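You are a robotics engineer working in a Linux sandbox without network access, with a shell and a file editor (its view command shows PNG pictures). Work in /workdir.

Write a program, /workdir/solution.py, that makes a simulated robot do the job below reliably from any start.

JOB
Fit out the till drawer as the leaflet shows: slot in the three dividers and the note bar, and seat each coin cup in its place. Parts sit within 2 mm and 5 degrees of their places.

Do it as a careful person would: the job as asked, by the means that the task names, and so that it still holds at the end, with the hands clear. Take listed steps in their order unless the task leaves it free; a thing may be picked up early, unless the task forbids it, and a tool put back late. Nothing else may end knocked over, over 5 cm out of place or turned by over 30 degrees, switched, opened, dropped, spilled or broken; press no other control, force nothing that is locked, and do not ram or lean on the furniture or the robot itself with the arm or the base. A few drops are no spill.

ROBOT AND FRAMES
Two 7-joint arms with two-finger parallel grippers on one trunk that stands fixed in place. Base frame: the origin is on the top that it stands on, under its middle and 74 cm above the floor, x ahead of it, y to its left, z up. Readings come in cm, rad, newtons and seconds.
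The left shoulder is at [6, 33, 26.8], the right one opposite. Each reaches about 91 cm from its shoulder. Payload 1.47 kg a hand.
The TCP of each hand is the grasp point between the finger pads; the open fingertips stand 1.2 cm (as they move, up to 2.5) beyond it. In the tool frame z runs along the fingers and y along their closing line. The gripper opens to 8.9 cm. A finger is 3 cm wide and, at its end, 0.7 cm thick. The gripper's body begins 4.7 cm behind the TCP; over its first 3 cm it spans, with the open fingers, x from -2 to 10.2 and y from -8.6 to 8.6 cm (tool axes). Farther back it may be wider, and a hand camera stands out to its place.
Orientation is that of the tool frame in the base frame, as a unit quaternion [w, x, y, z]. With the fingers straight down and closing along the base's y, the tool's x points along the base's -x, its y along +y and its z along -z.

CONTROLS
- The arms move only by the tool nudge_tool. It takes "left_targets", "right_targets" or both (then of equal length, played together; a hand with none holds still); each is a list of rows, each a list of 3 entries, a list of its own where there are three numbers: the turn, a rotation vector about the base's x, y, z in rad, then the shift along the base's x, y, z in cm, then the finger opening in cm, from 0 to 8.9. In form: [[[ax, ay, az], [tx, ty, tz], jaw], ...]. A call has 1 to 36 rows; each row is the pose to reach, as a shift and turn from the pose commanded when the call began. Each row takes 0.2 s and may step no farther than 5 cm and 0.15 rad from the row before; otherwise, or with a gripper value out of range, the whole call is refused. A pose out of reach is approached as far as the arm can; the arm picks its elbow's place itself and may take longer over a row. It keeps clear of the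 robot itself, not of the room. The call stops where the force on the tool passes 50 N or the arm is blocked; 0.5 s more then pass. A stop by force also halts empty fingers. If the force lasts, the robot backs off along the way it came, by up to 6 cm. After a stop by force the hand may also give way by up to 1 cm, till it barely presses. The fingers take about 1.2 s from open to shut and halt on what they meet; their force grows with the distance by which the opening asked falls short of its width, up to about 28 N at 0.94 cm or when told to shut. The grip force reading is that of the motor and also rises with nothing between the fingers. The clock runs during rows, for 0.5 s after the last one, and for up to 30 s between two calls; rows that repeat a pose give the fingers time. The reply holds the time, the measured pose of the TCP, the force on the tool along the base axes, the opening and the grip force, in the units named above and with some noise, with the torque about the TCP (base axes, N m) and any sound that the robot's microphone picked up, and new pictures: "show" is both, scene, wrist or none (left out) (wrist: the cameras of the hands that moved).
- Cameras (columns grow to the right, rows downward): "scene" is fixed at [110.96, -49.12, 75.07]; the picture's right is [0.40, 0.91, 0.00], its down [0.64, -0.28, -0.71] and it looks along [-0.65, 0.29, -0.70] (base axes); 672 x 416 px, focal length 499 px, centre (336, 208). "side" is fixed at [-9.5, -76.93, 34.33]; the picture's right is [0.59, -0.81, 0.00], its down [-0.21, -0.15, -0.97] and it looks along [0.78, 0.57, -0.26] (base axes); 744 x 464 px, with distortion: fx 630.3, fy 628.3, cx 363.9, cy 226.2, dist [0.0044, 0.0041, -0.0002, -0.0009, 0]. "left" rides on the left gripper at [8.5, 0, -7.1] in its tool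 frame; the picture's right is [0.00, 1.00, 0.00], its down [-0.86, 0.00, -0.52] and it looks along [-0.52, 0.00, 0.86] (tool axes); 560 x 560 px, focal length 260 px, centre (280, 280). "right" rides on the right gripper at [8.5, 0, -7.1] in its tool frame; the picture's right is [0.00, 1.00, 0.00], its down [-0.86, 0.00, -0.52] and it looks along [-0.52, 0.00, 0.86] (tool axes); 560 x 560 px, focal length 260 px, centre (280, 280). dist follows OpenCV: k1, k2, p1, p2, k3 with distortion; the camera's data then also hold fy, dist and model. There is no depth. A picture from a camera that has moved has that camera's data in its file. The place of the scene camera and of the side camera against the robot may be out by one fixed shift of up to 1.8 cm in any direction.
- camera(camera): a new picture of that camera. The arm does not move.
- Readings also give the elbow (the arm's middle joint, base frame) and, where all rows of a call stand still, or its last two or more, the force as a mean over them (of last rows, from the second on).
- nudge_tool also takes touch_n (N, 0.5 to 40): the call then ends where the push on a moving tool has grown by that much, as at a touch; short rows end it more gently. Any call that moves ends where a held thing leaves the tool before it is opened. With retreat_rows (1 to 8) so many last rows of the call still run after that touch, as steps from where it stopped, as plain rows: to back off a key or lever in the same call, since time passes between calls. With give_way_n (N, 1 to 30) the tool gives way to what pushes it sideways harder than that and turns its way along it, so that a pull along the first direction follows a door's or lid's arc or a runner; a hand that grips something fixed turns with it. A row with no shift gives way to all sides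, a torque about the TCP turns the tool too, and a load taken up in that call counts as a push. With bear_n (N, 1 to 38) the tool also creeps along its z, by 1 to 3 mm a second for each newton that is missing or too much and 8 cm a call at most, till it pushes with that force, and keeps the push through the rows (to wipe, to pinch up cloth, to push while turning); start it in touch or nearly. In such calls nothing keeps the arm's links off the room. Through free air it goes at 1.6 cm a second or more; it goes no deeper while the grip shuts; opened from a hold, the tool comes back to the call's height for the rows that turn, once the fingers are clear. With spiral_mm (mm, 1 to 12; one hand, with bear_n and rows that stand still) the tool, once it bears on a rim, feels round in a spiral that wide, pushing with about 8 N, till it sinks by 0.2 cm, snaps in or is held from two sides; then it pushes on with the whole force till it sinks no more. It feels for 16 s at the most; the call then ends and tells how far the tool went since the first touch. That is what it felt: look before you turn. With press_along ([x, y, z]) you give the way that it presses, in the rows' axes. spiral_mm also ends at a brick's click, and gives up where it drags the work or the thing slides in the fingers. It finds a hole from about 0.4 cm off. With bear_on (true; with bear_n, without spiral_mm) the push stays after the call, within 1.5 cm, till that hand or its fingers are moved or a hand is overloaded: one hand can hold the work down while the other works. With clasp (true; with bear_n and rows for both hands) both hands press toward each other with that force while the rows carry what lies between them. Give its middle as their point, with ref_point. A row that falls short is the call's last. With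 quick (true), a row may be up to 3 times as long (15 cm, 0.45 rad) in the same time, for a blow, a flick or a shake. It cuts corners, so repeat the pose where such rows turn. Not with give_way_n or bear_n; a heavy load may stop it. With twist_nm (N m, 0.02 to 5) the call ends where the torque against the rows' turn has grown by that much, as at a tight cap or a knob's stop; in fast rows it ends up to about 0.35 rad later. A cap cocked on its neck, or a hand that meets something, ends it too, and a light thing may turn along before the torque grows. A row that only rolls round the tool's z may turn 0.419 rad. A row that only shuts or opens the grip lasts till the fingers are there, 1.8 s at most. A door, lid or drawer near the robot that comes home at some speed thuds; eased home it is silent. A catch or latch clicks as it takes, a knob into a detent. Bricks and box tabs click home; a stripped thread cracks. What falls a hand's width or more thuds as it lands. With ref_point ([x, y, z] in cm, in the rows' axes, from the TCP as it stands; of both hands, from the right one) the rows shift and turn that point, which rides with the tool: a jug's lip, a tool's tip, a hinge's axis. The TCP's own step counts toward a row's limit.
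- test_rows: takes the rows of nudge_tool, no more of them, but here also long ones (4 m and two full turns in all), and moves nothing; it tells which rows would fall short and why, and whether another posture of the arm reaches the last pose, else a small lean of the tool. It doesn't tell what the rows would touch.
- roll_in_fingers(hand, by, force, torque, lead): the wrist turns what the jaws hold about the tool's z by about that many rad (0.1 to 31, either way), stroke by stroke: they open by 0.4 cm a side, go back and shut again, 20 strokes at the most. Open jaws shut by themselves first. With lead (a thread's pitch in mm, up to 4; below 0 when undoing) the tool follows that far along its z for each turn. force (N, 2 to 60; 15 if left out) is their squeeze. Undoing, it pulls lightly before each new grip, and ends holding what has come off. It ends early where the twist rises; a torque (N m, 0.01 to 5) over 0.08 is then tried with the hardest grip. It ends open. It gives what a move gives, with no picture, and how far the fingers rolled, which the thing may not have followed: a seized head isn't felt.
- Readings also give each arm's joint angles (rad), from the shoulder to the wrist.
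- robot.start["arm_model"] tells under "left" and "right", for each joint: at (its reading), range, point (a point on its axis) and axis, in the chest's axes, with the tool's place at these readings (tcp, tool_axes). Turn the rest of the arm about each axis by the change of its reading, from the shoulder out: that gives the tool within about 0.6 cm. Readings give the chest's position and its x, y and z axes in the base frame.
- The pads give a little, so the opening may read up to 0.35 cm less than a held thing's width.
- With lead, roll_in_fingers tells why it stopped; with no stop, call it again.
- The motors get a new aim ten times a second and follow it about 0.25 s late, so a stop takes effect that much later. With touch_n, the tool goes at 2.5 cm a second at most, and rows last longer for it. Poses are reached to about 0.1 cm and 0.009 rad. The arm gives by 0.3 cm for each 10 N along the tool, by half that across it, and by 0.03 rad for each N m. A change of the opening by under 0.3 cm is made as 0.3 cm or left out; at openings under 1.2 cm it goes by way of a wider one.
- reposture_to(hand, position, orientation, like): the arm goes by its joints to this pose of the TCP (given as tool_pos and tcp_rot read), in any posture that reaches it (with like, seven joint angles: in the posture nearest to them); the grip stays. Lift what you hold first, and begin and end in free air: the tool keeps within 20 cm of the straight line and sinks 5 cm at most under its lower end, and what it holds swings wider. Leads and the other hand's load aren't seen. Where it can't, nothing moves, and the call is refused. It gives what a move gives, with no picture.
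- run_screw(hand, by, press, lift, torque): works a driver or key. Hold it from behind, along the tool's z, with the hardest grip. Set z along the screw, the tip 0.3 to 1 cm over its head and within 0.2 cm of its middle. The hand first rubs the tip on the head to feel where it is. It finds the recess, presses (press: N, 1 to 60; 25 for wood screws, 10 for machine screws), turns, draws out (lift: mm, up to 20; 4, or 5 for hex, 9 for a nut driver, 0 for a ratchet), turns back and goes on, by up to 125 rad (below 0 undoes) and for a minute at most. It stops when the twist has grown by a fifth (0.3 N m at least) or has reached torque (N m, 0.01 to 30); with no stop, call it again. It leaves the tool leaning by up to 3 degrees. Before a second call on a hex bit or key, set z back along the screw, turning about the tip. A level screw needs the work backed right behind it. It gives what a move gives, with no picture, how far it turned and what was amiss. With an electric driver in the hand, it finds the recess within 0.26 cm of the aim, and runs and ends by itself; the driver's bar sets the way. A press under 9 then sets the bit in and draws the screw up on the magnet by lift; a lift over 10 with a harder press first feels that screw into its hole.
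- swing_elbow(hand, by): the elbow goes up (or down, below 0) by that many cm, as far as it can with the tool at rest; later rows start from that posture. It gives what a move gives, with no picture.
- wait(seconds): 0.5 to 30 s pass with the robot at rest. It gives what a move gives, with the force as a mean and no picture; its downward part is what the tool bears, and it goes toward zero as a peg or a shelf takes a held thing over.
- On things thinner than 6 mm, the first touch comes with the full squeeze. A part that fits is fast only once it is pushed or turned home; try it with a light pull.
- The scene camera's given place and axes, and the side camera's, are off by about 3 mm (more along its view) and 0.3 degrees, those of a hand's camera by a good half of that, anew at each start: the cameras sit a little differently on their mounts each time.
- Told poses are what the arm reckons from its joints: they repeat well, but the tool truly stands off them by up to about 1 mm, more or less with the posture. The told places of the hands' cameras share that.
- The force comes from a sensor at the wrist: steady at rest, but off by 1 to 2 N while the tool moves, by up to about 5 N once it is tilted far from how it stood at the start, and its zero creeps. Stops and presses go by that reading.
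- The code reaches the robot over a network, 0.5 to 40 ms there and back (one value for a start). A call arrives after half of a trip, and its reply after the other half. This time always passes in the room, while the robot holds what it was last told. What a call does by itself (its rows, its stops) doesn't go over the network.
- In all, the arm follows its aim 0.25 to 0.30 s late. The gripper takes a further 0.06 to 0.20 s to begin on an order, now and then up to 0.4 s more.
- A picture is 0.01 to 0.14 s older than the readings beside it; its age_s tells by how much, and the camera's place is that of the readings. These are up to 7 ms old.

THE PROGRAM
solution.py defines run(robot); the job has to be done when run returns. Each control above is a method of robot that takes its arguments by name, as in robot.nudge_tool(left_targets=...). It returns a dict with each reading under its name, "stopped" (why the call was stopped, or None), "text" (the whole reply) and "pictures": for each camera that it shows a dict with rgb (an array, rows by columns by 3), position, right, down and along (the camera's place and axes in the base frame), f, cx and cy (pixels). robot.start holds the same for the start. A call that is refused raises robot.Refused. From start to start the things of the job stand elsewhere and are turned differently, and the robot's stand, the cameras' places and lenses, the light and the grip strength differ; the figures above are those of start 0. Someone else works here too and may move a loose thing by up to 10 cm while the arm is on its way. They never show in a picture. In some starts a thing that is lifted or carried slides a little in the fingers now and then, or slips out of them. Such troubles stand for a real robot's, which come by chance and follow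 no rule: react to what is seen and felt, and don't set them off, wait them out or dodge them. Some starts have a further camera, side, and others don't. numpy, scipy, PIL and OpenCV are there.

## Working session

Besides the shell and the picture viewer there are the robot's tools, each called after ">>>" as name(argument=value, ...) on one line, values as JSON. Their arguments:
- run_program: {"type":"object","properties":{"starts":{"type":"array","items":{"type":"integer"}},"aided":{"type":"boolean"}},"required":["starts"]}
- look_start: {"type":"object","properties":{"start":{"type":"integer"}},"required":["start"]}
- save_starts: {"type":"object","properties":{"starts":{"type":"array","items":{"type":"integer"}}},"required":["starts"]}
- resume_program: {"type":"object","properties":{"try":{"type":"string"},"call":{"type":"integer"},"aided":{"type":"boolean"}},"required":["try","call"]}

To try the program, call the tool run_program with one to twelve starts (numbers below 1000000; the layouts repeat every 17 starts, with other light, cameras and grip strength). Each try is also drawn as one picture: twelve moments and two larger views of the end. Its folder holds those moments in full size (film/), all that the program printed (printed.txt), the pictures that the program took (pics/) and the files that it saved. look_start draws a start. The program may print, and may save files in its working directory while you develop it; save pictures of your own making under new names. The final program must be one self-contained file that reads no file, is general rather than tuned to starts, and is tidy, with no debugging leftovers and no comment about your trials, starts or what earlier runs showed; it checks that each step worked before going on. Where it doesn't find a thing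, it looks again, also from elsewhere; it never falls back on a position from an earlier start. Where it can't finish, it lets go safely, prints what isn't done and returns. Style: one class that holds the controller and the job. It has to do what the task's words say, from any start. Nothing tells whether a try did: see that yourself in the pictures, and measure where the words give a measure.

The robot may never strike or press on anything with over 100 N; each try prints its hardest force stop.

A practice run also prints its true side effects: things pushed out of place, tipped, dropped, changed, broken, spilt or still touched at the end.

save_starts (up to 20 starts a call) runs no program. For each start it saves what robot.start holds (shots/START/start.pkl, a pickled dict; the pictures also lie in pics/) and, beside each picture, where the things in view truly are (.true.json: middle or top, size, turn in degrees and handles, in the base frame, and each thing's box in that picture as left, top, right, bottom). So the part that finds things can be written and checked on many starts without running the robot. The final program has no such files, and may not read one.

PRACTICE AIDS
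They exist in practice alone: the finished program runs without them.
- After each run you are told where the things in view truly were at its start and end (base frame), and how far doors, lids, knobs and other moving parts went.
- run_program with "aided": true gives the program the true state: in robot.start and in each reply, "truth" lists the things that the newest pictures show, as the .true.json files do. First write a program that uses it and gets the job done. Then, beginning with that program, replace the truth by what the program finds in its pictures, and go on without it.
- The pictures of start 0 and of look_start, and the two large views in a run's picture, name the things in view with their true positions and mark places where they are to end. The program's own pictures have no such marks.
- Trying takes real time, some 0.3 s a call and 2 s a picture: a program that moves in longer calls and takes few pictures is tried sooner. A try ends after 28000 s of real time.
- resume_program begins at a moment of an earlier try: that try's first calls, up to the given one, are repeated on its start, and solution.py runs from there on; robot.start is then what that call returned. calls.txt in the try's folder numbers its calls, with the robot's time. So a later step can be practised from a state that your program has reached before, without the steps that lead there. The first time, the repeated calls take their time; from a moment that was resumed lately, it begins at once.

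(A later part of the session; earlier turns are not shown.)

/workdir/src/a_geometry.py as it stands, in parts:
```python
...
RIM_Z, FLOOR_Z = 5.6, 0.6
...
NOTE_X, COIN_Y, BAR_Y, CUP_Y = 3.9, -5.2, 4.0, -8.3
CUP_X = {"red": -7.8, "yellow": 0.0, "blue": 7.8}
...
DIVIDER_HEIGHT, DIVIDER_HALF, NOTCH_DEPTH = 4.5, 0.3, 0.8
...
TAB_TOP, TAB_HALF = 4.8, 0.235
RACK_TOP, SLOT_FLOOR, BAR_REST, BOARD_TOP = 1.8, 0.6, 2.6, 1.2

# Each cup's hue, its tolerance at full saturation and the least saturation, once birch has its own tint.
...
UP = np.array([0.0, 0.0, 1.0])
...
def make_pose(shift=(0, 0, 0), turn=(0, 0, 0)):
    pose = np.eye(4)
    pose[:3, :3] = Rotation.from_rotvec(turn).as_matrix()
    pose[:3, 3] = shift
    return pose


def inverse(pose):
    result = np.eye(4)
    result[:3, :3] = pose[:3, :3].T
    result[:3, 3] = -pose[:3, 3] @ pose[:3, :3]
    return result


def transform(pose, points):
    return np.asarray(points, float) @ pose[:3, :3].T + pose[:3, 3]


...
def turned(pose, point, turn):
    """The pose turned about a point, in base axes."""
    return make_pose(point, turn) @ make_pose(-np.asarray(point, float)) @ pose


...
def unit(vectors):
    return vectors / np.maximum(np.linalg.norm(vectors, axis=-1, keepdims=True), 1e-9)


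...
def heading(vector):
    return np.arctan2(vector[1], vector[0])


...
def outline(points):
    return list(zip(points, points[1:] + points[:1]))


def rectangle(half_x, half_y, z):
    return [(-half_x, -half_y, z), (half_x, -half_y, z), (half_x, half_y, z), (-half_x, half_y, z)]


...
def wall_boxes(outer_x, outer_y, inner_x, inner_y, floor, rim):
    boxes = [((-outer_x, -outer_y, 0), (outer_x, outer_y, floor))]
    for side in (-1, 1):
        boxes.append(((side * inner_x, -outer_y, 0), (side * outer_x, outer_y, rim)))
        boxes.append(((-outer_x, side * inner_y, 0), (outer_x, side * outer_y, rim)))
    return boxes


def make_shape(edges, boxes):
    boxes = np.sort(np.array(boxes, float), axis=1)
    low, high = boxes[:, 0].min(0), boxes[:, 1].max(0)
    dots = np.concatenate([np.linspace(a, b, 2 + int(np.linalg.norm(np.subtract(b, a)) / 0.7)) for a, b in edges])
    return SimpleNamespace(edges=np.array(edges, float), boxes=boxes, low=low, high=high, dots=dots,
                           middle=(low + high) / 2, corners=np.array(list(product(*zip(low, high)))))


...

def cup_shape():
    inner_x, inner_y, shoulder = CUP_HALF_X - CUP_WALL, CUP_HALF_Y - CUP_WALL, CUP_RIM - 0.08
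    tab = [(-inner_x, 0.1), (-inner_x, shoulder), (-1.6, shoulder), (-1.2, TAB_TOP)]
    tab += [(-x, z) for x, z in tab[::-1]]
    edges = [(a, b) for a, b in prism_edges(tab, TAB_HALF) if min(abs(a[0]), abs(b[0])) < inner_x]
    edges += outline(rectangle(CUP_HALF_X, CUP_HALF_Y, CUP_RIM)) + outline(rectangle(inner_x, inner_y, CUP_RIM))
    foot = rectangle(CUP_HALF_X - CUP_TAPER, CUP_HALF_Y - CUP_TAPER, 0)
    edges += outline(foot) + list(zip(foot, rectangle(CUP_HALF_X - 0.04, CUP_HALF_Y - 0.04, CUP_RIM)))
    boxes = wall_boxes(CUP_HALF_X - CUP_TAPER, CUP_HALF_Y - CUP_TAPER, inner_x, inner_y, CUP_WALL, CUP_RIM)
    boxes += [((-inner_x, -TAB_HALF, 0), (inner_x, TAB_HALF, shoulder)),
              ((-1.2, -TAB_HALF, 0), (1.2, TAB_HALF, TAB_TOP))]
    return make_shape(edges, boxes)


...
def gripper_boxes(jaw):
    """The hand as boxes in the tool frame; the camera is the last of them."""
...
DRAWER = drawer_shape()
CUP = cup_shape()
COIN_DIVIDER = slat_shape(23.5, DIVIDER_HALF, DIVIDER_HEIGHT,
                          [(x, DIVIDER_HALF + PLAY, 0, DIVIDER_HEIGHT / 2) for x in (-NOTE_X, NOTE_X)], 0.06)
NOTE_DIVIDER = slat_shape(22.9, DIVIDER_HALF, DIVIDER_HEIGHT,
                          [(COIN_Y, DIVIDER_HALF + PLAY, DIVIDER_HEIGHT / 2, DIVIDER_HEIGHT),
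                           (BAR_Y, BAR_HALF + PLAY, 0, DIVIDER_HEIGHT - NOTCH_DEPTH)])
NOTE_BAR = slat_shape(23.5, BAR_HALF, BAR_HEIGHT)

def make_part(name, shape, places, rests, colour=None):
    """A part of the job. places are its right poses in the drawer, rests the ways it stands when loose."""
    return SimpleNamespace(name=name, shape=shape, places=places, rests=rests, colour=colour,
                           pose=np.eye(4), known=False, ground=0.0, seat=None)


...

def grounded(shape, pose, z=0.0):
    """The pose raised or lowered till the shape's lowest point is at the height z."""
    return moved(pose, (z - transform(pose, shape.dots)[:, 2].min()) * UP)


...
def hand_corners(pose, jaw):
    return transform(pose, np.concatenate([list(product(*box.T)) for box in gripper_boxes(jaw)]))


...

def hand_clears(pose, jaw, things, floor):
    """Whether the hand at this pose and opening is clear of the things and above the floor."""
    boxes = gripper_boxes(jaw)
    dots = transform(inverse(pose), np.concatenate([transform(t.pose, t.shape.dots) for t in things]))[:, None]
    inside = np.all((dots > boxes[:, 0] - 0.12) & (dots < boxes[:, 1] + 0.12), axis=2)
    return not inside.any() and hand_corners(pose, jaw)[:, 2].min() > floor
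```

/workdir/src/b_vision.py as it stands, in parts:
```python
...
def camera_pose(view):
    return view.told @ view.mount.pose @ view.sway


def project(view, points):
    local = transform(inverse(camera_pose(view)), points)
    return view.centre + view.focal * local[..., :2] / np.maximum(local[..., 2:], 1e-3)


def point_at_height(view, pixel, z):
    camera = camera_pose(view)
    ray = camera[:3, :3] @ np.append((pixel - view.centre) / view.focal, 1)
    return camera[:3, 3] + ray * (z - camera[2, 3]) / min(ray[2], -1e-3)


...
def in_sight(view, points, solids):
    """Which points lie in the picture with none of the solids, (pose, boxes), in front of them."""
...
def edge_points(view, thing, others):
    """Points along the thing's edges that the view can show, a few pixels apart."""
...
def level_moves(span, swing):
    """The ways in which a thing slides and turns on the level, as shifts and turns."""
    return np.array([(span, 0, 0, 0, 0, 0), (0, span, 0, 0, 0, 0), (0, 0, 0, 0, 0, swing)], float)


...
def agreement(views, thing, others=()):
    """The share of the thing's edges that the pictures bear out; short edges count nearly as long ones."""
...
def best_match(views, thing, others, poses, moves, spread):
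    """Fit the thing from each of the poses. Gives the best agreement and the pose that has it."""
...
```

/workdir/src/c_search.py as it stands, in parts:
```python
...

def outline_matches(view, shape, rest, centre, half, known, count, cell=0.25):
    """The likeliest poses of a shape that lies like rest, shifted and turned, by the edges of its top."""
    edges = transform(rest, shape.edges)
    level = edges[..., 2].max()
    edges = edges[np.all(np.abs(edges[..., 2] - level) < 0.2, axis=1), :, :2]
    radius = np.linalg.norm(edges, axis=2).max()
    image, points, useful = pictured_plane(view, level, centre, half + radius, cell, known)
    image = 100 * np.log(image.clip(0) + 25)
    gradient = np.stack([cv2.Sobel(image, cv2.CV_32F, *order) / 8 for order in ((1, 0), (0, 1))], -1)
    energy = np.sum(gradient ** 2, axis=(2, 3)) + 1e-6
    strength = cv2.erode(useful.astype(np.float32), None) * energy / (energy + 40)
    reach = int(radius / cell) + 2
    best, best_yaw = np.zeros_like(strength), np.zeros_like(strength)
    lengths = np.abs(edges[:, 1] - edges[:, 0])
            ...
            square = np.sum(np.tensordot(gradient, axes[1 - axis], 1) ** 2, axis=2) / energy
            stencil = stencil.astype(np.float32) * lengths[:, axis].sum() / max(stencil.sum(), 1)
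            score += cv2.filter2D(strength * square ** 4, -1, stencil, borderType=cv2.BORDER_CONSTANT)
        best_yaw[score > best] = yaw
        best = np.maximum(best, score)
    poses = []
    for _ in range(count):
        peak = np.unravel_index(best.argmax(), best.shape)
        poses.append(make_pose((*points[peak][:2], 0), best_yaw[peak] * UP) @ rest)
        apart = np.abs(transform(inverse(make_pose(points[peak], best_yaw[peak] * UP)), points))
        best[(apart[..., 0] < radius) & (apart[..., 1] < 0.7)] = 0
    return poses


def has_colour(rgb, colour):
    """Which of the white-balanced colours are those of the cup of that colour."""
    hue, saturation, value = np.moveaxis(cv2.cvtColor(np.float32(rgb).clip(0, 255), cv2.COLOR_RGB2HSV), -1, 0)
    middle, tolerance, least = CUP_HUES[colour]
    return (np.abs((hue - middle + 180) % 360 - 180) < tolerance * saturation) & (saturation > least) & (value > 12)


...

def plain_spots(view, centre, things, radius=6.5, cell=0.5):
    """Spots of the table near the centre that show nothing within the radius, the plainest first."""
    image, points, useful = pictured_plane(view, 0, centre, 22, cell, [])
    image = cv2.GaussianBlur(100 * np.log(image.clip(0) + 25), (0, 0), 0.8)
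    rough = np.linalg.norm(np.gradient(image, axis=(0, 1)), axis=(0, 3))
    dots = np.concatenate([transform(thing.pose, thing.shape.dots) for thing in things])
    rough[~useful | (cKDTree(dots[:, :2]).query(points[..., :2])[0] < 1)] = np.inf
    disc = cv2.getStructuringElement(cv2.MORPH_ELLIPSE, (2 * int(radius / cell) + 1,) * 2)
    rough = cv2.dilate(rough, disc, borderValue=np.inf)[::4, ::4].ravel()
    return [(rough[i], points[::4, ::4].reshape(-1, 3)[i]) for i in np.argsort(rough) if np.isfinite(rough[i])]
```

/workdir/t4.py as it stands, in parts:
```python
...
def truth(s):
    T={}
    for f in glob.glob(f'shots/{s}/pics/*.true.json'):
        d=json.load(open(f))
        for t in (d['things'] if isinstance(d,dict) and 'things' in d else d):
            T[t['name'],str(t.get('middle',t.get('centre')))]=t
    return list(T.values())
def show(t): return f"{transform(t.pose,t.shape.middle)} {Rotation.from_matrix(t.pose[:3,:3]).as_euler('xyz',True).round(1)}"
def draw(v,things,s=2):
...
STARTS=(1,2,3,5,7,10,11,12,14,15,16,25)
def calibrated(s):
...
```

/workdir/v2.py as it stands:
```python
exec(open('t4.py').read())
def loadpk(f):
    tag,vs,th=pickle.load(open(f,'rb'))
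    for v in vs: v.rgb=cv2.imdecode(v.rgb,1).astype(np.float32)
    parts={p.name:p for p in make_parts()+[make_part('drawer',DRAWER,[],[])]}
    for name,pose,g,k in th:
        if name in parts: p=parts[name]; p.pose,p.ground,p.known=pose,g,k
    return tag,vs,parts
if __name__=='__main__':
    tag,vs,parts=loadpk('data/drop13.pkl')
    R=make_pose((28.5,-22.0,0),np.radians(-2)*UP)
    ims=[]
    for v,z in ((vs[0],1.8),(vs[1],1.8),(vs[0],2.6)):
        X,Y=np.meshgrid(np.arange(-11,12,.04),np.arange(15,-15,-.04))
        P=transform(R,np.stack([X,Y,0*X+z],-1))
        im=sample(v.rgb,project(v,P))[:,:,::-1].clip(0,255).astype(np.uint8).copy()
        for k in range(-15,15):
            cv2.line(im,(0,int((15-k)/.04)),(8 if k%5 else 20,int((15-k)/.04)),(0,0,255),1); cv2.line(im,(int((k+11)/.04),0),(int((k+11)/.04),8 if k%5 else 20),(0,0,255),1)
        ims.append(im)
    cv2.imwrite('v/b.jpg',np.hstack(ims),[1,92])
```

View /workdir/v/b.jpg

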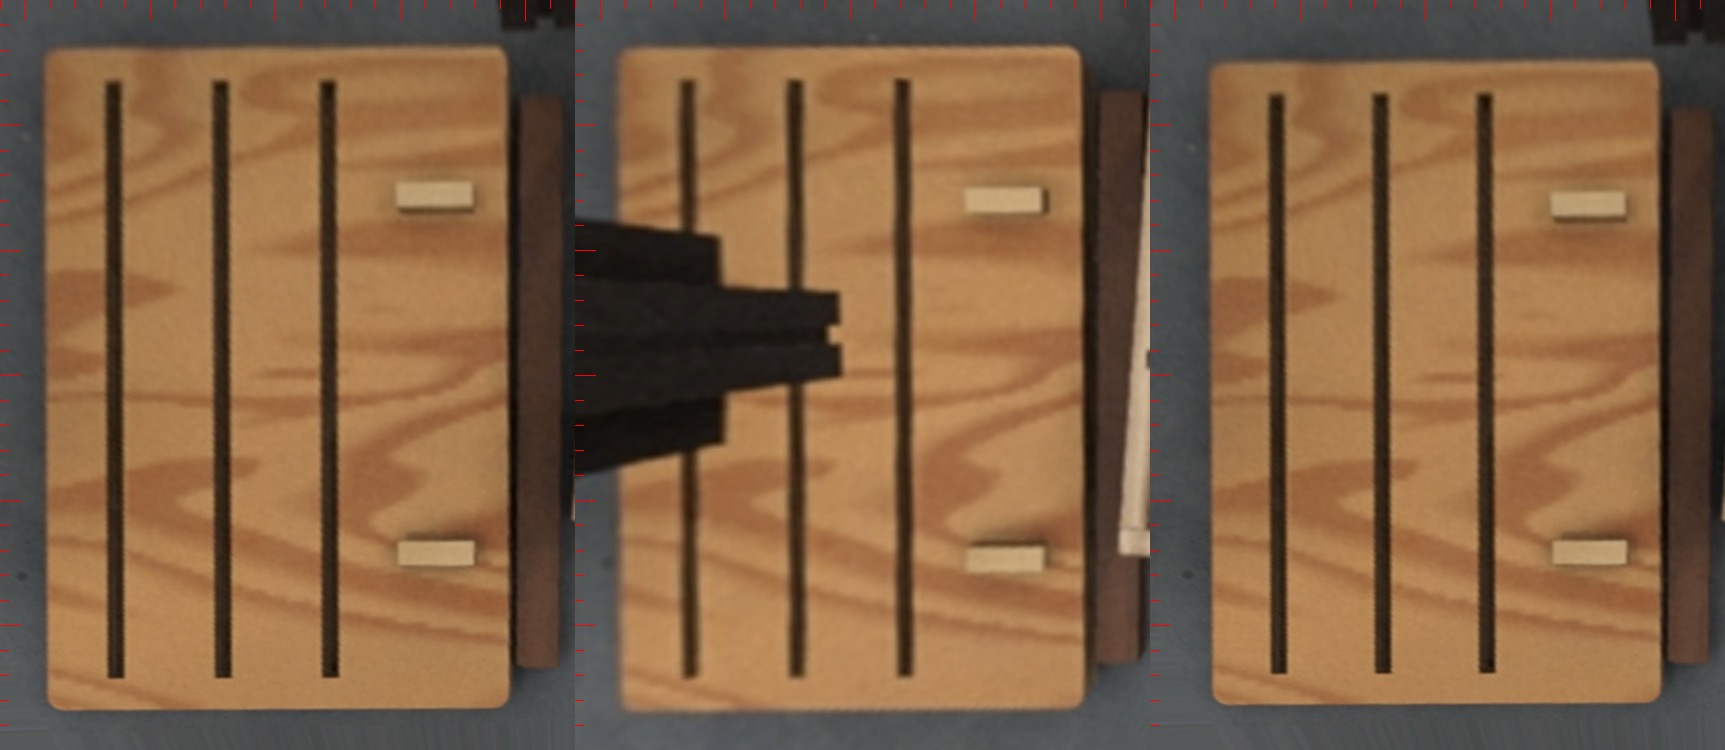

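```bash
cd /workdir; cp -r src src_ctx4a; python - <<'EOF'
p='/workdir/src/a_geometry.py'; s=open(p).read()
s=s.replace("""RACK_TOP, SLOT_FLOOR, BAR_REST, BOARD_TOP = 1.8, 0.6, 2.6, 1.2
""","""BOARD_TOP = 1.2

# The rack's frame: origin on the table under its middle, y along its slots, x toward the bar's rests.
RACK_HALF_X, RACK_HALF_Y, RACK_TOP = 9.25, 13.25, 1.8
SLOT_X, SLOT_FLOOR, REST_X, REST_TOP = (-6.52, -2.21, 2.1), 0.6, 6.5, 2.6
""")
s=s.replace('''def cup_shape():''','''def rack_shape():
    """Only the top's edges count, as the dark sides may not stand out from the table."""
    edges = outline(rectangle(RACK_HALF_X, RACK_HALF_Y, RACK_TOP))
    for x in SLOT_X:
        edges += list(np.add(outline(rectangle(0.33, 11.95, RACK_TOP)), (x, 0, 0)))
    rests = [((REST_X - 1.5, y - 0.5, RACK_TOP), (REST_X + 1.5, y + 0.5, REST_TOP)) for y in (-7, 7)]
    return make_shape(edges, [((-RACK_HALF_X, -RACK_HALF_Y, 0), (RACK_HALF_X, RACK_HALF_Y, RACK_TOP)), *rests])


def cup_shape():''')
s=s.replace('''def make_shape(edges, boxes):
    boxes = np.sort(np.array(boxes, float), axis=1)
    low, high = boxes[:, 0].min(0), boxes[:, 1].max(0)
    dots = np.concatenate([np.linspace(a, b, 2 + int(np.linalg.norm(np.subtract(b, a)) / 0.7)) for a, b in edges])
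    return SimpleNamespace(edges=np.array(edges, float), boxes=boxes, low=low, high=high, dots=dots,
                           middle=(low + high) / 2, corners=np.array(list(product(*zip(low, high)))))
''','''def box_corners(boxes):
    return np.concatenate([list(product(*box.T)) for box in boxes])


def make_shape(edges, boxes):
    """A shape has edges to be seen by, boxes that hide what lies behind, and dots for the hand to keep off."""
    boxes = np.sort(np.array(boxes, float), axis=1)
    low, high = boxes[:, 0].min(0), boxes[:, 1].max(0)
    dots = [np.linspace(a, b, 2 + int(np.linalg.norm(np.subtract(b, a)) / 0.7)) for a, b in edges]
    return SimpleNamespace(edges=np.array(edges, float), boxes=boxes, dots=np.concatenate([*dots, box_corners(boxes)]),
                           high=high, middle=(low + high) / 2, corners=box_corners(np.array([(low, high)])))
''')
s=s.replace("CUP = cup_shape()\n","RACK = rack_shape()\nCUP = cup_shape()\n")
open(p,'w').write(s)
EOF
grep -n "\.low\|ground\b\|RACK_TOP\|SLOT_FLOOR\|BAR_REST\|\.rests" src/*.py | cut -c1-170
```

```text
src/a_geometry.py:32:RACK_HALF_X, RACK_HALF_Y, RACK_TOP = 9.25, 13.25, 1.8
src/a_geometry.py:33:SLOT_X, SLOT_FLOOR, REST_X, REST_TOP = (-6.52, -2.21, 2.1), 0.6, 6.5, 2.6
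src/a_geometry.py:201:    edges = outline(rectangle(RACK_HALF_X, RACK_HALF_Y, RACK_TOP))
src/a_geometry.py:203:        edges += list(np.add(outline(rectangle(0.33, 11.95, RACK_TOP)), (x, 0, 0)))
src/a_geometry.py:204:    rests = [((REST_X - 1.5, y - 0.5, RACK_TOP), (REST_X + 1.5, y + 0.5, REST_TOP)) for y in (-7, 7)]
src/a_geometry.py:205:    return make_shape(edges, [((-RACK_HALF_X, -RACK_HALF_Y, 0), (RACK_HALF_X, RACK_HALF_Y, RACK_TOP)), *rests])
src/a_geometry.py:253:                           pose=np.eye(4), known=False, ground=0.0, seat=None)
src/a_geometry.py:261:    in_slot, on_rests = [make_pose(SLOT_FLOOR * UP)], [make_pose(BAR_REST * UP)]
src/a_geometry.py:262:    standing = [make_pose((CUP.middle[2] + ground) * UP) for ground in (BOARD_TOP, 0)]
src/a_geometry.py:282:    return max(part.ground, BOARD_TOP if bottom > 0.4 or part.pose[2, 2] < 0.99 else 0)
src/b_vision.py:72:    seen &= world[:, 2] > thing.ground
src/e_job.py:84:            part.ground = RACK_TOP + 0.1
src/e_job.py:85:            poses = [pose for view, rest in product(views, part.rests)
src/e_job.py:91:        score, pose = best_match(views, part, known, patch_matches(views, part.colour, part.rests)[:6], *options)
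src/e_job.py:94:        poses = [rest @ make_pose(-CUP.middle, heading(pose[:3, 0]) * UP) for rest in part.rests]
src/e_job.py:219:        part.ground, part.seat = 0.0, None
src/e_job.py:253:            if self.lower(part, place, helped):
src/z_dev.py:28:    _pk.dump((tag, vs, [(t.name, t.pose, t.ground, t.known) for t in (self.drawer, *self.parts)]), open(f'd{_N[0]:03d}.pkl', 'wb'))
```

```bash
cd /workdir; python - <<'EOF'
p='/workdir/src/a_geometry.py'; s=open(p).read()
a=s.index("def make_part(name"); b=s.index("def grounded(")
s=s[:a]+'''def make_part(name, shape, places=(), homes=(), colour=None):
    """A thing of the job. places are its right poses in the drawer, homes those that it may have in the rack.

    Its pose counts only while it is known. seat is the place that it has been put in.
    """
    return SimpleNamespace(name=name, shape=shape, places=places, homes=homes, colour=colour,
                           pose=np.eye(4), known=False, seat=None)


def make_parts():
    """The parts in the order of the leaflet."""
    def either_way(position, yaw):
        return [make_pose(position, (yaw + turn) * UP) for turn in (0, np.pi)]

    slots = [pose for x in SLOT_X for pose in either_way((x, 0, SLOT_FLOOR), np.pi / 2)]
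    note_places = [make_pose((x, 0, FLOOR_Z), np.pi / 2 * UP) for x in (-NOTE_X, NOTE_X)]
    bar_places = either_way((0, BAR_Y, FLOOR_Z + DIVIDER_HEIGHT - NOTCH_DEPTH), 0)
    return [make_part("coin divider", COIN_DIVIDER, either_way((0, COIN_Y, FLOOR_Z), 0), slots[::2]),
            make_part("first note divider", NOTE_DIVIDER, note_places, slots),
            make_part("second note divider", NOTE_DIVIDER, note_places, slots),
            make_part("note bar", NOTE_BAR, bar_places, [make_pose((REST_X, 0, REST_TOP), np.pi / 2 * UP)]),
            *(make_part(colour + " cup", CUP, either_way((x, CUP_Y, FLOOR_Z), np.pi / 2), colour=colour)
              for colour, x in CUP_X.items())]


def middle_of(thing):
    return transform(thing.pose, thing.shape.middle)


def flips(shape, pose):
    """The pose, and the three others in which the shape fills the same box."""
    return [turned(pose, transform(pose, shape.middle), np.pi * axis) for axis in (0 * UP, *pose[:3, :3].T)]


def floor_under(part):
    """The height to which the fingers must not come down, since a cup may stand on or against its board."""
    on_table = transform(part.pose, part.shape.corners)[:, 2].min() < 0.4 and part.pose[2, 2] > 0.99
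    return BOARD_TOP if part.shape is CUP and not on_table else 0.0


'''+s[b:]
s=s.replace("    return transform(pose, np.concatenate([list(product(*box.T)) for box in gripper_boxes(jaw)]))","    return transform(pose, box_corners(gripper_boxes(jaw)))")
a=s.index("def hand_clears(")
s=s[:a]+'''def within(points, pose, boxes, margin):
    """Whether any of the points lies within the margin of one of the boxes at this pose."""
    local = transform(inverse(pose), points)[:, None]
    return np.all((local > boxes[:, 0] - margin) & (local < boxes[:, 1] + margin), axis=2).any()


def hand_clears(pose, jaw, things, floor):
    """Whether the hand at this pose and opening is clear of the things and above the floor."""
    boxes, corners = gripper_boxes(jaw), hand_corners(pose, jaw)
    return corners[:, 2].min() > floor and not any(
        within(transform(thing.pose, thing.shape.dots), pose, boxes, 0.12)
        or within(corners, thing.pose, thing.shape.boxes, 0.05) for thing in things)

'''
open(p,'w').write(s)

p='/workdir/src/b_vision.py'; s=open(p).read()
s=s.replace("    seen &= world[:, 2] > thing.ground\n","")
open(p,'w').write(s)

p='/workdir/src/c_search.py'; s=open(p).read()
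a=s.index("def plain_spots(")
s=s[:a]
s=s.replace('''def outline_matches(view, shape, rest, centre, half, known, count, cell=0.25):
    """The likeliest poses of a shape that lies like rest, shifted and turned, by the edges of its top."""
    edges = transform(rest, shape.edges)
    level = edges[..., 2].max()
    edges = edges[np.all(np.abs(edges[..., 2] - level) < 0.2, axis=1), :, :2]
''','''def outline_matches(view, shape, centre, half, known, count, cell=0.25):
    """The likeliest poses, up to a half turn, of a shape that stands on the table, by the edges of its top."""
    level = shape.edges[..., 2].max()
    edges = shape.edges[np.all(shape.edges[..., 2] == level, axis=1), :, :2]
''')
s=s.replace('''        poses.append(make_pose((*points[peak][:2], 0), best_yaw[peak] * UP) @ rest)
        apart = np.abs(transform(inverse(make_pose(points[peak], best_yaw[peak] * UP)), points))
        best[(apart[..., 0] < radius) & (apart[..., 1] < 0.7)] = 0
''','''        poses.append(make_pose((*points[peak][:2], 0), best_yaw[peak] * UP))
        best[np.linalg.norm(points - points[peak], axis=2) < 1.5] = 0
''')
new='''def edge_maps(view, known):
    """For each of 12 directions, how clearly each pixel lies on an edge that runs that way and is no known thing's."""
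    image = 100 * np.log(view.rgb.clip(0) + 25)
    gradient = np.stack([cv2.Sobel(image, cv2.CV_32F, *order) / 8 for order in ((1, 0), (0, 1))], -1)
    energy = np.sum(gradient ** 2, axis=(2, 3)) + 1e-6
    grid = np.moveaxis(np.indices(view.rgb.shape[:2])[::-1, ::4, ::4], 0, -1)
    rays = np.concatenate([(grid - view.centre) / view.focal, np.ones_like(grid[..., :1])], -1)
    clear = in_sight(view, transform(camera_pose(view), 30 * rays).reshape(-1, 3), ()).reshape(grid.shape[:2])
    strength = cv2.resize(np.float32(clear), view.rgb.shape[1::-1]) * energy / (energy + 30)
    explained = [edge_points(view, thing, known) for thing in known]
    maps = []
    for angle in np.arange(12) * np.pi / 12:
        normal = np.float32([-np.sin(angle), np.cos(angle)])
        maps.append(strength * (np.sum((gradient @ normal) ** 2, axis=2) / energy) ** 5)
        for points in explained:
            along = np.abs(points.normal @ normal) > 0.93
            for pixel, tangent in zip(points.pixels[along], points.tangent[along]):
                cv2.line(maps[-1], *np.int32([pixel - 3 * tangent + 0.5, pixel + 3 * tangent + 0.5]).tolist(), 0, 3)
    return np.stack(maps)


def line_support(view, maps, lines, count):
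    """How well the edge maps bear out each of the lines (..., 2, 3), tried at so many points."""
    start, end = np.moveaxis(project(view, lines).clip(-1e4, 1e4), -2, 0)
    way = np.int32(np.arctan2(*np.moveaxis(end - start, -1, 0)[::-1]) % np.pi * 12 / np.pi + 0.5) % 12
    pixels = start[..., None, :] + (np.arange(count)[:, None] + 0.5) / count * (end - start)[..., None, :]
    pixels = np.int32(pixels + 0.5).clip(0, np.array(maps.shape[:0:-1]) - 1)
    return maps[way[..., None], pixels[..., 1], pixels[..., 0]].mean(axis=-1)


def straight_edges(views, maps, count):
    """The clearest long straight edges in space that lie near the table, each as its two ends."""
    levels = np.arange(-0.1, 11, 0.15)
    found = []
    for view, own in zip(views, maps):
        for channel in cv2.split(np.uint8(np.sqrt(255 * view.rgb.clip(0, 255)))):
            segments = cv2.createLineSegmentDetector().detect(channel)[0].reshape(-1, 2, 2)
            for segment in segments[np.linalg.norm(segments[:, 0] - segments[:, 1], axis=1) > 40]:
                ends = [point_at_height(view, pixel, levels[:, None]) for pixel in segment]
                lines = np.stack(np.broadcast_arrays(ends[0][:, None], ends[1]), 2).reshape(-1, 2, 3)
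                length = np.linalg.norm(lines[:, 1] - lines[:, 0], axis=1)
                fitting = (np.abs(lines[:, 1, 2] - lines[:, 0, 2]) < 0.5 * length) & (length > 4) & (length < 25)
                if fitting.any() and line_support(view, own, lines[0], 12) > 0.4:
                    support = sum(line_support(*pair, lines[fitting], 8) for pair in zip(views, maps))
                    found.append((support.max() + 0.05 * length[fitting][support.argmax()], lines[fitting][support.argmax()]))
    edges = []
    for _, line in sorted(found, key=lambda edge: -edge[0]):
        if all(np.linalg.norm(np.cross(line - a, unit(b - a)), axis=1).max() > 0.3 for a, b in edges):
            edges.append(line)
    return edges[:count]


def box_support(views, maps, shape, poses):
    """How well the edge maps bear out the shape's outer box at each of the poses."""
    pairs = np.array([(a, a + step) for step in (1, 2, 4) for a in range(8) if not a & step])
    edges = shape.corners[pairs]
    lines = np.einsum("nij,ekj->neki", poses[:, :3, :3], edges) + poses[:, None, None, :3, 3]
    outward = np.sign(edges.mean(axis=1) - shape.middle)
    score = -10.0 * (lines[..., 2].min(axis=(1, 2)) < -0.5)
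    for view, own in zip(views, maps):
        eye = np.einsum("nji,nj->ni", poses[:, :3, :3], camera_pose(view)[:3, 3] - poses[:, :3, 3])
        facing = np.any((eye[:, None] - edges[:, 0]) * outward > 0, axis=2)
        score += (facing * (line_support(view, own, lines, 14) - 0.15)) @ np.linalg.norm(edges[:, 1] - edges[:, 0], axis=1) ** 0.7
    return score


def slat_matches(views, shape, known, count):
    """The likeliest poses of a slat's outer box, however it lies: one of its long edges is laid on each straight edge."""
    maps = [edge_maps(view, known) for view in views]
    rolls = np.array([make_pose(turn=(roll, 0, 0)) @ make_pose((0, side * shape.high[1], 0))
                      for side, roll in product((1, -1), np.arange(0, 2 * np.pi, 0.04))])
    shifts = np.array([make_pose((x, 0, 0)) for x in np.arange(-10, 10, 0.12)])
    matches = []
    for start, end in straight_edges(views, maps, 16):
        along = unit(end - start)
        poses = make_pose((start + end) / 2, heading(along) * UP) @ make_pose(turn=(0, -np.arcsin(along[2]), 0)) @ rolls
        for half in np.split(poses, 2):
            poses = half[box_support(views, maps, shape, half).argmax()] @ shifts
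            support = box_support(views, maps, shape, poses)
            matches.append((support.max(), poses[support.argmax()]))
    return distinct(shape, [pose for _, pose in sorted(matches, key=lambda match: -match[0])])[:count]


def distinct(shape, poses):
    """The poses without those in which the shape fills about the same box as in an earlier one."""
    kept = []
    for pose in poses:
        if all(min(apart(shape, flip, other) for flip in flips(shape, pose)) > 0.4 for other in kept):
            kept.append(pose)
    return kept


'''
s=s.replace("def has_colour(",new+"def has_colour(")
open(p,'w').write(s)
EOF
cat > t10.py <<'EOF'
# offline: rack + slats in lanes on the survey logs
exec(open('t4.py').read())
for s in STARTS:
    V,d,col=calibrated(s); d.known=True
    views=V[3:5]; t0=time.time()
    rack=make_part('rack',RACK)
    poses=[p@make_pose(turn=t*UP) for v in views for p in outline_matches(v,RACK,(28,-21),14,[d],2) for t in (0,np.pi)]
    sc=[best_match(views,rack,[d],[p],level_moves(.6,.03),(.3,.3,.05,.003,.003,.03)) for p in poses]
    score,rack.pose=max(sc,key=lambda m:m[0])
    T=[t for t in truth(s) if 'parts board' in t['name']] if s!=25 else []
    out=f"{s} rack {np.array([m[0] for m in sc])} {show(rack)} true {T[0]['centre'][:2] if T else ''} {T[0]['yaw'] if T else ''} |"
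    known=[d,rack]
    for p in make_parts()[:4]:
        m=[best_match(views,p,known,[rack.pose@h],level_moves(.3,.01),(.3,.1,.1,.02,.005,.01)) for h in p.homes]
        a,p.pose=max(m,key=lambda m:m[0]); known.append(p); b=sorted(x[0] for x in m)
        out+=f" {a:.2f}/{b[-2] if len(b)>1 else 0:.2f}"
    print(out,f"{agreement(views,rack,known):.2f} {time.time()-t0:.1f}s")
EOF
python t10.py
```

```text
1 rack [0.8  0.74 0.64 0.6  0.79 0.74 0.64 0.61] [ 29.23 -22.64   1.27] [0.1 0.  7.7] true [29.2, -22.8] 8.0 | 0.94/0.61 0.97/0.94 0.96/0.94 0.93/0.00 0.77 4.2s
2 rack [0.82 0.77 0.68 0.64 0.82 0.77 0.66 0.63] [ 29.71 -23.18   1.26] [0.  0.1 3.7] true [29.7, -23.1] 4.0 | 0.95/0.69 0.96/0.94 0.96/0.94 0.95/0.00 0.90 4.3s
3 rack [0.81 0.67 0.64 0.5  0.81 0.66 0.44 0.34] [ 26.98 -19.02   1.3 ] [ 0.2 -0.  16.8] true [27.0, -19.1] 17.0 | 0.94/0.65 0.93/0.93 0.93/0.93 0.95/0.00 0.89 3.9s
5 rack [0.79 0.76 0.65 0.57 0.79 0.75 0.48 0.46] [ 29.52 -20.35   1.3 ] [ -0.1   0.1 176.5] true [29.6, -20.5] -3.0 | 0.92/0.60 0.95/0.77 0.96/0.82 0.63/0.00 0.86 4.0s
7 rack [0.76 0.73 0.61 0.57 0.77 0.72 0.45 0.36] [ 28.   -21.12   1.23] [ 0.   0.  17.2] true [27.9, -21.1] 17.0 | 0.93/0.68 0.96/0.94 0.94/0.94 0.95/0.00 0.79 4.0s
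10 rack [0.71 0.8  0.56 0.64 0.7  0.81 0.48 0.49] [ 29.36 -21.39   1.29] [ 0.1  0.1 -8.2] true [29.4, -21.3] -8.0 | 0.91/0.64 0.94/0.93 0.94/0.93 0.94/0.00 0.84 4.1s
11 rack [0.67 0.67 0.5  0.52 0.67 0.67 0.43 0.45] [ 28.55 -21.74   1.29] [  -0.    -0.  -177.6] true [28.6, -21.8] 3.0 | 0.90/0.52 0.93/0.78 0.88/0.83 0.42/0.00 0.77 4.0s
12 rack [0.66 0.78 0.54 0.63 0.66 0.78 0.47 0.45] [ 28.5  -22.73   1.28] [-0.   0.  -4.7] true [28.5, -22.7] -5.0 | 0.91/0.64 0.94/0.92 0.93/0.92 0.93/0.00 0.83 4.0s
14 rack [0.84 0.78 0.68 0.63 0.84 0.78 0.47 0.42] [ 29.4  -22.26   1.28] [0.1 0.1 5.9] true [29.4, -22.3] 6.0 | 0.94/0.68 0.95/0.94 0.94/0.94 0.95/0.00 0.89 4.2s
15 rack [0.74 0.57 0.61 0.49 0.74 0.58 0.46 0.33] [ 27.97 -24.52   1.26] [0.1 0.1 2.1] true [28.0, -24.6] 2.0 | 0.89/0.53 0.93/0.92 0.93/0.92 0.95/0.00 0.88 4.2s
16 rack [0.66 0.69 0.54 0.54 0.68 0.67 0.44 0.46] [ 28.7  -21.83   1.28] [0.  0.  0.4] true [28.6, -21.8] 1.0 | 0.92/0.55 0.95/0.92 0.92/0.90 0.93/0.00 0.91 4.2s
25 rack [0.74 0.73 0.57 0.58 0.73 0.75 0.56 0.41] [ 23.55 -22.81   1.32] [ 0.1  0.1 -0.8] true   | 0.94/0.62 0.95/0.94 0.94/0.94 0.88/0.00 0.88 4.6s
```

```bash
cd /workdir; python - <<'EOF'
p='/workdir/src/a_geometry.py'; s=open(p).read()
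s=s.replace('''    """Only the top's edges count, as the dark sides may not stand out from the table."""
''','''    """Only the edges of tops count, as the dark sides may not stand out from the table."""
''')
s=s.replace('''    rests = [((REST_X - 1.5, y - 0.5, RACK_TOP), (REST_X + 1.5, y + 0.5, REST_TOP)) for y in (-7, 7)]
    return make_shape(edges, [((-RACK_HALF_X, -RACK_HALF_Y, 0), (RACK_HALF_X, RACK_HALF_Y, RACK_TOP)), *rests])
''','''    boxes = [((-RACK_HALF_X, -RACK_HALF_Y, 0), (RACK_HALF_X, RACK_HALF_Y, RACK_TOP))]
    for y in (-7, 7):
        edges += list(np.add(outline(rectangle(1.5, 0.5, REST_TOP)), (REST_X, y, 0)))
        boxes.append(((REST_X - 1.5, y - 0.5, RACK_TOP), (REST_X + 1.5, y + 0.5, REST_TOP)))
    return make_shape(edges, boxes)
''')
open(p,'w').write(s)
p='/workdir/src/c_search.py'; s=open(p).read()
s=s.replace("    level = shape.edges[..., 2].max()\n","    level = shape.edges[0, 0, 2]\n")
open(p,'w').write(s)
EOF
python t10.py | cut -c1-150
```

```text
1 rack [0.76 0.65 0.55 0.54 0.76 0.66 0.55 0.55] [ 29.23 -22.64   1.27] [0.1 0.  7.7] true [29.2, -22.8] 8.0 | 0.94/0.62 0.97/0.94 0.97/0.94 0.93/0.00
2 rack [0.79 0.69 0.6  0.57 0.79 0.69 0.56 0.56] [ 29.71 -23.18   1.26] [0.1 0.1 3.7] true [29.7, -23.1] 4.0 | 0.95/0.70 0.96/0.95 0.96/0.95 0.95/0.00
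3 rack [0.78 0.58 0.58 0.46 0.78 0.58 0.37 0.3 ] [ 26.98 -19.03   1.3 ] [ 0.1 -0.  16.8] true [27.0, -19.1] 17.0 | 0.94/0.65 0.93/0.93 0.93/0.93 0.95/
5 rack [0.71 0.72 0.58 0.49 0.71 0.72 0.43 0.39] [ 29.54 -20.36   1.28] [ 0.1  0.  -3.5] true [29.6, -20.5] -3.0 | 0.94/0.66 0.95/0.94 0.95/0.94 0.95/
7 rack [0.73 0.64 0.53 0.51 0.74 0.63 0.4  0.32] [ 28.   -21.12   1.23] [ 0.   0.  17.2] true [27.9, -21.1] 17.0 | 0.93/0.68 0.96/0.94 0.96/0.94 0.95/
10 rack [0.64 0.77 0.51 0.56 0.62 0.77 0.43 0.41] [ 29.36 -21.4    1.29] [ 0.1  0.1 -8.2] true [29.4, -21.3] -8.0 | 0.91/0.61 0.94/0.92 0.93/0.92 0.94
11 rack [0.65 0.59 0.44 0.47 0.65 0.59 0.36 0.39] [ 28.61 -21.75   1.28] [0.1 0.1 2.4] true [28.6, -21.8] 3.0 | 0.90/0.53 0.95/0.93 0.95/0.93 0.91/0.0
12 rack [0.58 0.75 0.48 0.54 0.58 0.75 0.41 0.4 ] [ 28.5  -22.73   1.28] [-0.   0.1 -4.7] true [28.5, -22.7] -5.0 | 0.91/0.63 0.94/0.92 0.93/0.92 0.93
14 rack [0.8  0.69 0.58 0.56 0.8  0.69 0.4  0.38] [ 29.4  -22.27   1.28] [0.1 0.1 5.9] true [29.4, -22.3] 6.0 | 0.94/0.68 0.96/0.95 0.95/0.94 0.96/0.0
15 rack [0.7  0.5  0.52 0.43 0.7  0.5  0.4  0.28] [ 27.97 -24.52   1.26] [0.1 0.1 2.1] true [28.0, -24.6] 2.0 | 0.89/0.59 0.93/0.92 0.93/0.92 0.95/0.0
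16 rack [0.59 0.66 0.48 0.47 0.66 0.59 0.39 0.4 ] [ 28.7  -21.82   1.27] [0.  0.1 0.4] true [28.6, -21.8] 1.0 | 0.92/0.55 0.95/0.92 0.92/0.89 0.94/0.0
25 rack [0.7  0.63 0.5  0.51 0.63 0.7  0.48 0.36] [ 23.54 -22.8    1.31] [ 0.1  0.1 -0.8] true   | 0.94/0.62 0.95/0.93 0.93/0.93 0.88/0.00 0.92 3.8s
```

```bash
cd /workdir; python - <<'EOF'
p='/workdir/src/a_geometry.py'; s=open(p).read()
s=s.replace("""    slots = [pose for x in SLOT_X for pose in either_way((x, 0, SLOT_FLOOR), np.pi / 2)]
""","""    slots = [pose for x in (*SLOT_X, REST_X) for pose in either_way((x, 0, SLOT_FLOOR), np.pi / 2)]
    rests = [make_pose((x, 0, REST_TOP), np.pi / 2 * UP) for x in (-REST_X, REST_X)]
""").replace("bar_places, [make_pose((REST_X, 0, REST_TOP), np.pi / 2 * UP)]),","bar_places, rests),")
s=s.replace('''    """The parts in the order of the leaflet."""''','''    """The parts in the order of the leaflet. Their homes allow for a rack that is taken the wrong way round."""''')
open(p,'w').write(s)
EOF
cat > t11.py <<'EOF'
# offline: general slat search on the practice drops
exec(open('v2.py').read().split("if __name__")[0])
RK={2:(29.6,-23.2,4),3:(26.9,-19.1,17),5:(29.5,-20.4,-3),7:(27.9,-21.1,17),10:(29.4,-21.3,-8),14:(29.3,-22.3,6),16:(28.6,-21.8,0),4:(25.5,-19.3,8),6:(29.4,-23.5,-3),9:(29.8,-21.1,-6),13:(28.5,-22,-2),17:(29.1,-21.5,6)}
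TR={2:(53,-21,3.6,176),3:(28.6,-18,2.1,-69),5:(40,-19.7,1.4,87),7:(28,-21.8,4.1,107),10:(33.9,-21.3,4.1,82),14:(24.7,-23.2,4.1,96),16:(29.4,-27.5,2.1,114),4:(30.2,-18.6,3.5,-82),6:(55.8,-20.1,5.4,180),9:(49.1,-20.9,4.2,28),13:(39,-22.4,.6,87),17:(31.5,-20.9,2.1,-82)}
def scene(s):
    tag,vs,parts=loadpk(f'data/drop{s}.pkl')
    rack=make_part('rack',RACK); rack.pose=make_pose((*RK[s][:2],0),np.radians(RK[s][2])*UP); rack.known=True
    known=[p for p in parts.values() if p.known]+[rack]
    for p in known:
        if p.shape is not DRAWER and middle_of(p)[0]<42: p.pose=best_match(vs,p,known,[p.pose],level_moves(.4,.03),(.3,.3,.05,.003,.003,.03))[1]
    return vs,parts[tag],known
if __name__=='__main__':
  ims=[]; res={}
  for s in [int(a) for a in sys.argv[1:]] or TR:
    vs,part,known=scene(s); t0=time.time()
    poses=slat_matches(vs,part.shape,known,4); t1=time.time()
    m=[best_match(vs,part,known,[f],level_moves(.25,.01),(.3,.2,.2,.05,.01,.01)) for p in poses for f in flips(part.shape,p)]
    a,part.pose=max(m,key=lambda m:m[0]); res[s]=part.pose
    print(s,part.name[:6],f"{a:.2f}",show(part),TR[s],np.array([x[0] for x in m]).reshape(-1,4).max(1),np.array([x[0] for x in m[:4]]),f"{t1-t0:.1f}+{time.time()-t1:.1f}s",flush=True)
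    ims.append(cv2.resize(draw(vs[0],known+[part])[80:800,120:1000],None,fx=.5,fy=.5,interpolation=cv2.INTER_AREA))
  if len(res)==12: pickle.dump(res,open('data/found.pkl','wb'))
  while len(ims)%4: ims.append(ims[0]*0)
  cv2.imwrite('v/b.jpg',np.vstack([np.hstack(ims[i:i+4]) for i in range(0,len(ims),4)]),[1,92])
EOF
python t11.py
```

```text
2 coin d 0.94 [ 52.92 -21.08   3.48] [-84.3 -13.3 175.8] (53, -21, 3.6, 176) [0.91 0.85 0.94 0.52] [0.91 0.72 0.72 0.91] 3.0+0.6s
3 first  0.98 [ 28.54 -17.95   1.98] [-89.6  -0.  -68.7] (28.6, -18, 2.1, -69) [0.98 0.98 0.98 0.77] [0.98 0.77 0.78 0.74] 2.5+0.7s
5 second 0.93 [ 39.99 -19.7    1.21] [-59.7   0.1  87. ] (40, -19.7, 1.4, 87) [0.93 0.93 0.93 0.93] [0.74 0.73 0.93 0.78] 3.0+0.7s
7 coin d 0.94 [ 44.93 -16.58   0.17] [ 91.6  -0.  -91.2] (28, -21.8, 4.1, 107) [0.69 0.94 0.85 0.64] [0.69 0.6  0.6  0.69] 2.7+0.6s
10 coin d 0.92 [ 33.63 -21.35   3.97] [ -5.3  -0.1 -98.4] (33.9, -21.3, 4.1, 82) [0.92 0.91 0.62 0.77] [0.57 0.92 0.91 0.57] 2.3+0.6s
14 second 0.96 [ 24.64 -23.14   3.92] [ 0.4 -0.4 96.2] (24.7, -23.2, 4.1, 96) [0.96 0.96 0.96 0.42] [0.8  0.96 0.79 0.8 ] 2.3+0.7s
16 second 0.97 [ 29.4  -27.53   1.97] [-89.7  -0.1 113.9] (29.4, -27.5, 2.1, 114) [0.97 0.97 0.97 0.97] [0.72 0.72 0.97 0.74] 2.3+0.7s
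4 first  0.94 [ 30.23 -18.63   3.28] [-48.7   0.1 -82.3] (30.2, -18.6, 3.5, -82) [0.82 0.78 0.94 0.37] [0.74 0.62 0.82 0.72] 2.5+0.6s
6 coin d 0.94 [ 55.62 -20.16   5.1 ] [  0.8 -13.  179.4] (55.8, -20.1, 5.4, 180) [0.94 0.79 0.62 0.55] [0.74 0.94 0.94 0.74] 3.2+0.7s
9 coin d 0.92 [ 49.1  -20.89   4.07] [ -91.5  -16.1 -152. ] (49.1, -20.9, 4.2, 28) [0.92 0.9  0.91 0.91] [0.65 0.92 0.92 0.65] 2.5+0.7s
13 note b 0.94 [ 38.98 -22.51   0.41] [-93.2   0.4 -92.5] (39, -22.4, 0.6, 87) [0.94 0.8  0.7  0.9 ] [0.94 0.93 0.93 0.94] 2.2+0.6s
17 first  0.98 [ 31.44 -20.99   2.  ] [ 89.9  -0.1 -82.2] (31.5, -20.9, 2.1, -82) [0.98 0.84 0.98 0.94] [0.78 0.98 0.74 0.78] 2.3+0.7s
```

```bash
cd /workdir; python - <<'EOF'
p='/workdir/src/a_geometry.py'; s=open(p).read()
old=s[s.index("def rack_shape():"):s.index("def cup_shape():")]
s=s.replace(old,'''def rack_shape():
    """Only the edges of tops count, as the dark sides may not stand out from the table."""
    half_width, half_length = 0.33, 11.95
    edges = outline(rectangle(RACK_HALF_X, RACK_HALF_Y, RACK_TOP))
    boxes = wall_boxes(RACK_HALF_X, RACK_HALF_Y, -SLOT_X[0] + half_width, half_length, SLOT_FLOOR, RACK_TOP)
    for x, next_x in zip(SLOT_X, (*SLOT_X[1:], RACK_HALF_X)):
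        edges += list(np.add(outline(rectangle(half_width, half_length, RACK_TOP)), (x, 0, 0)))
        boxes.append(((x + half_width, -RACK_HALF_Y, 0), (next_x - half_width, RACK_HALF_Y, RACK_TOP)))
    for y in (-7, 7):
        edges += list(np.add(outline(rectangle(1.5, 0.5, REST_TOP)), (REST_X, y, 0)))
        boxes.append(((REST_X - 1.5, y - 0.5, RACK_TOP), (REST_X + 1.5, y + 0.5, REST_TOP)))
    return make_shape(edges, boxes)


''')
old=s[s.index("def within("):]
s=s.replace(old,'''def within(points, pose, boxes, margin):
    """Which of the points lie within the margin of one of the boxes at this pose."""
    local = transform(inverse(pose), points)[:, None]
    return np.all((local > boxes[:, 0] - margin) & (local < boxes[:, 1] + margin), axis=2).any(axis=1)


def buried(shape, pose, things):
    """The share of a shape's core that lies inside the things or under the table's top."""
    core = transform(pose, shape.middle + (shape.dots - shape.middle) * (0.95, 0.2, 0.6))
    return np.any([core[:, 2] < 0, *(within(core, t.pose, t.shape.boxes, 0) for t in things)], axis=0).mean()


def hand_clears(pose, jaw, things, floor):
    """Whether the hand at this pose and opening is clear of the things and above the floor."""
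    boxes, corners = gripper_boxes(jaw), hand_corners(pose, jaw)
    return corners[:, 2].min() > floor and not any(
        within(transform(thing.pose, thing.shape.dots), pose, boxes, 0.12).any()
        or within(corners, thing.pose, thing.shape.boxes, 0.05).any() for thing in things)

''')
open(p,'w').write(s)
p='/workdir/src/c_search.py'; s=open(p).read()
s=s.replace('''            matches.append((support.max(), poses[support.argmax()]))
''','''            if buried(shape, poses[support.argmax()], known) < 0.15:
                matches.append((support.max(), poses[support.argmax()]))
''')
open(p,'w').write(s)
EOF
python t11.py | cut -c1-140; python t10.py | cut -c60-190
```

```text
2 coin d 0.94 [ 52.92 -21.08   3.48] [-84.3 -13.3 175.8] (53, -21, 3.6, 176) [0.91 0.85 0.94 0.47] [0.91 0.72 0.72 0.91] 3.2+0.7s
3 first  0.98 [ 28.54 -17.95   1.98] [-89.6  -0.  -68.7] (28.6, -18, 2.1, -69) [0.98 0.98 0.98 0.77] [0.98 0.78 0.78 0.75] 2.4+1.0s
5 second 0.93 [ 39.99 -19.7    1.23] [-59.2  -0.1  86.9] (40, -19.7, 1.4, 87) [0.93 0.93 0.93 0.93] [0.74 0.73 0.93 0.78] 3.2+0.7s
7 coin d 0.85 [ 28.11 -21.97   4.2 ] [  0.4   0.1 107.6] (28, -21.8, 4.1, 107) [0.85 0.64 0.49 0.56] [0.85 0.59 0.59 0.85] 2.6+0.7s
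10 coin d 0.92 [ 33.63 -21.35   3.97] [ -5.3  -0.1 -98.4] (33.9, -21.3, 4.1, 82) [0.92 0.91 0.62 0.77] [0.57 0.92 0.91 0.57] 2.3+0.6s
14 second 0.96 [ 24.64 -23.14   3.92] [ 0.4 -0.4 96.2] (24.7, -23.2, 4.1, 96) [0.96 0.96 0.96 0.93] [0.8  0.96 0.79 0.8 ] 2.3+0.7s
16 second 0.97 [ 29.4  -27.53   1.97] [-89.8  -0.1 113.9] (29.4, -27.5, 2.1, 114) [0.97 0.97 0.97 0.97] [0.73 0.72 0.97 0.74] 2.1+0.6s
4 first  0.94 [ 30.23 -18.63   3.28] [-48.7   0.1 -82.3] (30.2, -18.6, 3.5, -82) [0.82 0.78 0.94 0.79] [0.74 0.62 0.82 0.72] 2.2+0.6s
6 coin d 0.94 [ 55.62 -20.16   5.1 ] [  0.8 -13.  179.4] (55.8, -20.1, 5.4, 180) [0.94 0.79 0.62 0.55] [0.74 0.94 0.94 0.74] 3.1+0.7s
9 coin d 0.92 [ 49.1  -20.89   4.07] [ -91.5  -16.1 -152. ] (49.1, -20.9, 4.2, 28) [0.92 0.9  0.91 0.91] [0.65 0.92 0.92 0.65] 2.5+0.8s
13 note b 0.94 [ 38.98 -22.51   0.41] [-93.2   0.4 -92.5] (39, -22.4, 0.6, 87) [0.94 0.8  0.7  0.9 ] [0.94 0.93 0.93 0.94] 2.4+0.6s
17 first  0.98 [ 31.44 -20.98   2.  ] [ 89.9  -0.1 -82.2] (31.5, -20.9, 2.1, -82) [0.98 0.84 0.98 0.93] [0.78 0.98 0.74 0.78] 2.5+1.0s
2.64   1.27] [0.1 0.  7.7] true [29.2, -22.8] 8.0 | 0.93/0.62 0.97/0.94 0.98/0.94 0.93/0.62 0.78 4.1s
3.18   1.26] [0.1 0.1 3.7] true [29.7, -23.1] 4.0 | 0.94/0.69 0.94/0.94 0.94/0.94 0.95/0.54 0.90 4.1s
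9.03   1.3 ] [ 0.1 -0.  16.8] true [27.0, -19.1] 17.0 | 0.94/0.67 0.93/0.92 0.94/0.92 0.95/0.54 0.89 4.2s
0.36   1.28] [ 0.1  0.  -3.5] true [29.6, -20.5] -3.0 | 0.93/0.67 0.94/0.94 0.94/0.94 0.95/0.56 0.85 4.1s
1.12   1.23] [ 0.   0.  17.2] true [27.9, -21.1] 17.0 | 0.92/0.68 0.97/0.94 0.95/0.94 0.95/0.52 0.80 4.3s
21.4    1.29] [ 0.1  0.1 -8.2] true [29.4, -21.3] -8.0 | 0.91/0.61 0.93/0.92 0.93/0.92 0.94/0.49 0.83 4.2s
21.75   1.28] [0.1 0.1 2.4] true [28.6, -21.8] 3.0 | 0.90/0.53 0.93/0.93 0.93/0.92 0.91/0.41 0.91 4.3s
22.73   1.28] [-0.   0.1 -4.7] true [28.5, -22.7] -5.0 | 0.89/0.65 0.94/0.92 0.93/0.92 0.93/0.54 0.85 6.5s
22.27   1.28] [0.1 0.1 5.9] true [29.4, -22.3] 6.0 | 0.93/0.68 0.95/0.95 0.95/0.94 0.96/0.57 0.91 4.5s
24.52   1.26] [0.1 0.1 2.1] true [28.0, -24.6] 2.0 | 0.88/0.58 0.92/0.91 0.92/0.91 0.95/0.63 0.80 4.6s
21.82   1.27] [0.  0.1 0.4] true [28.6, -21.8] 1.0 | 0.90/0.55 0.94/0.91 0.91/0.85 0.94/0.35 0.90 4.6s
22.8    1.31] [ 0.1  0.1 -0.8] true   | 0.93/0.60 0.93/0.93 0.93/0.93 0.88/0.40 0.92 5.2s
```

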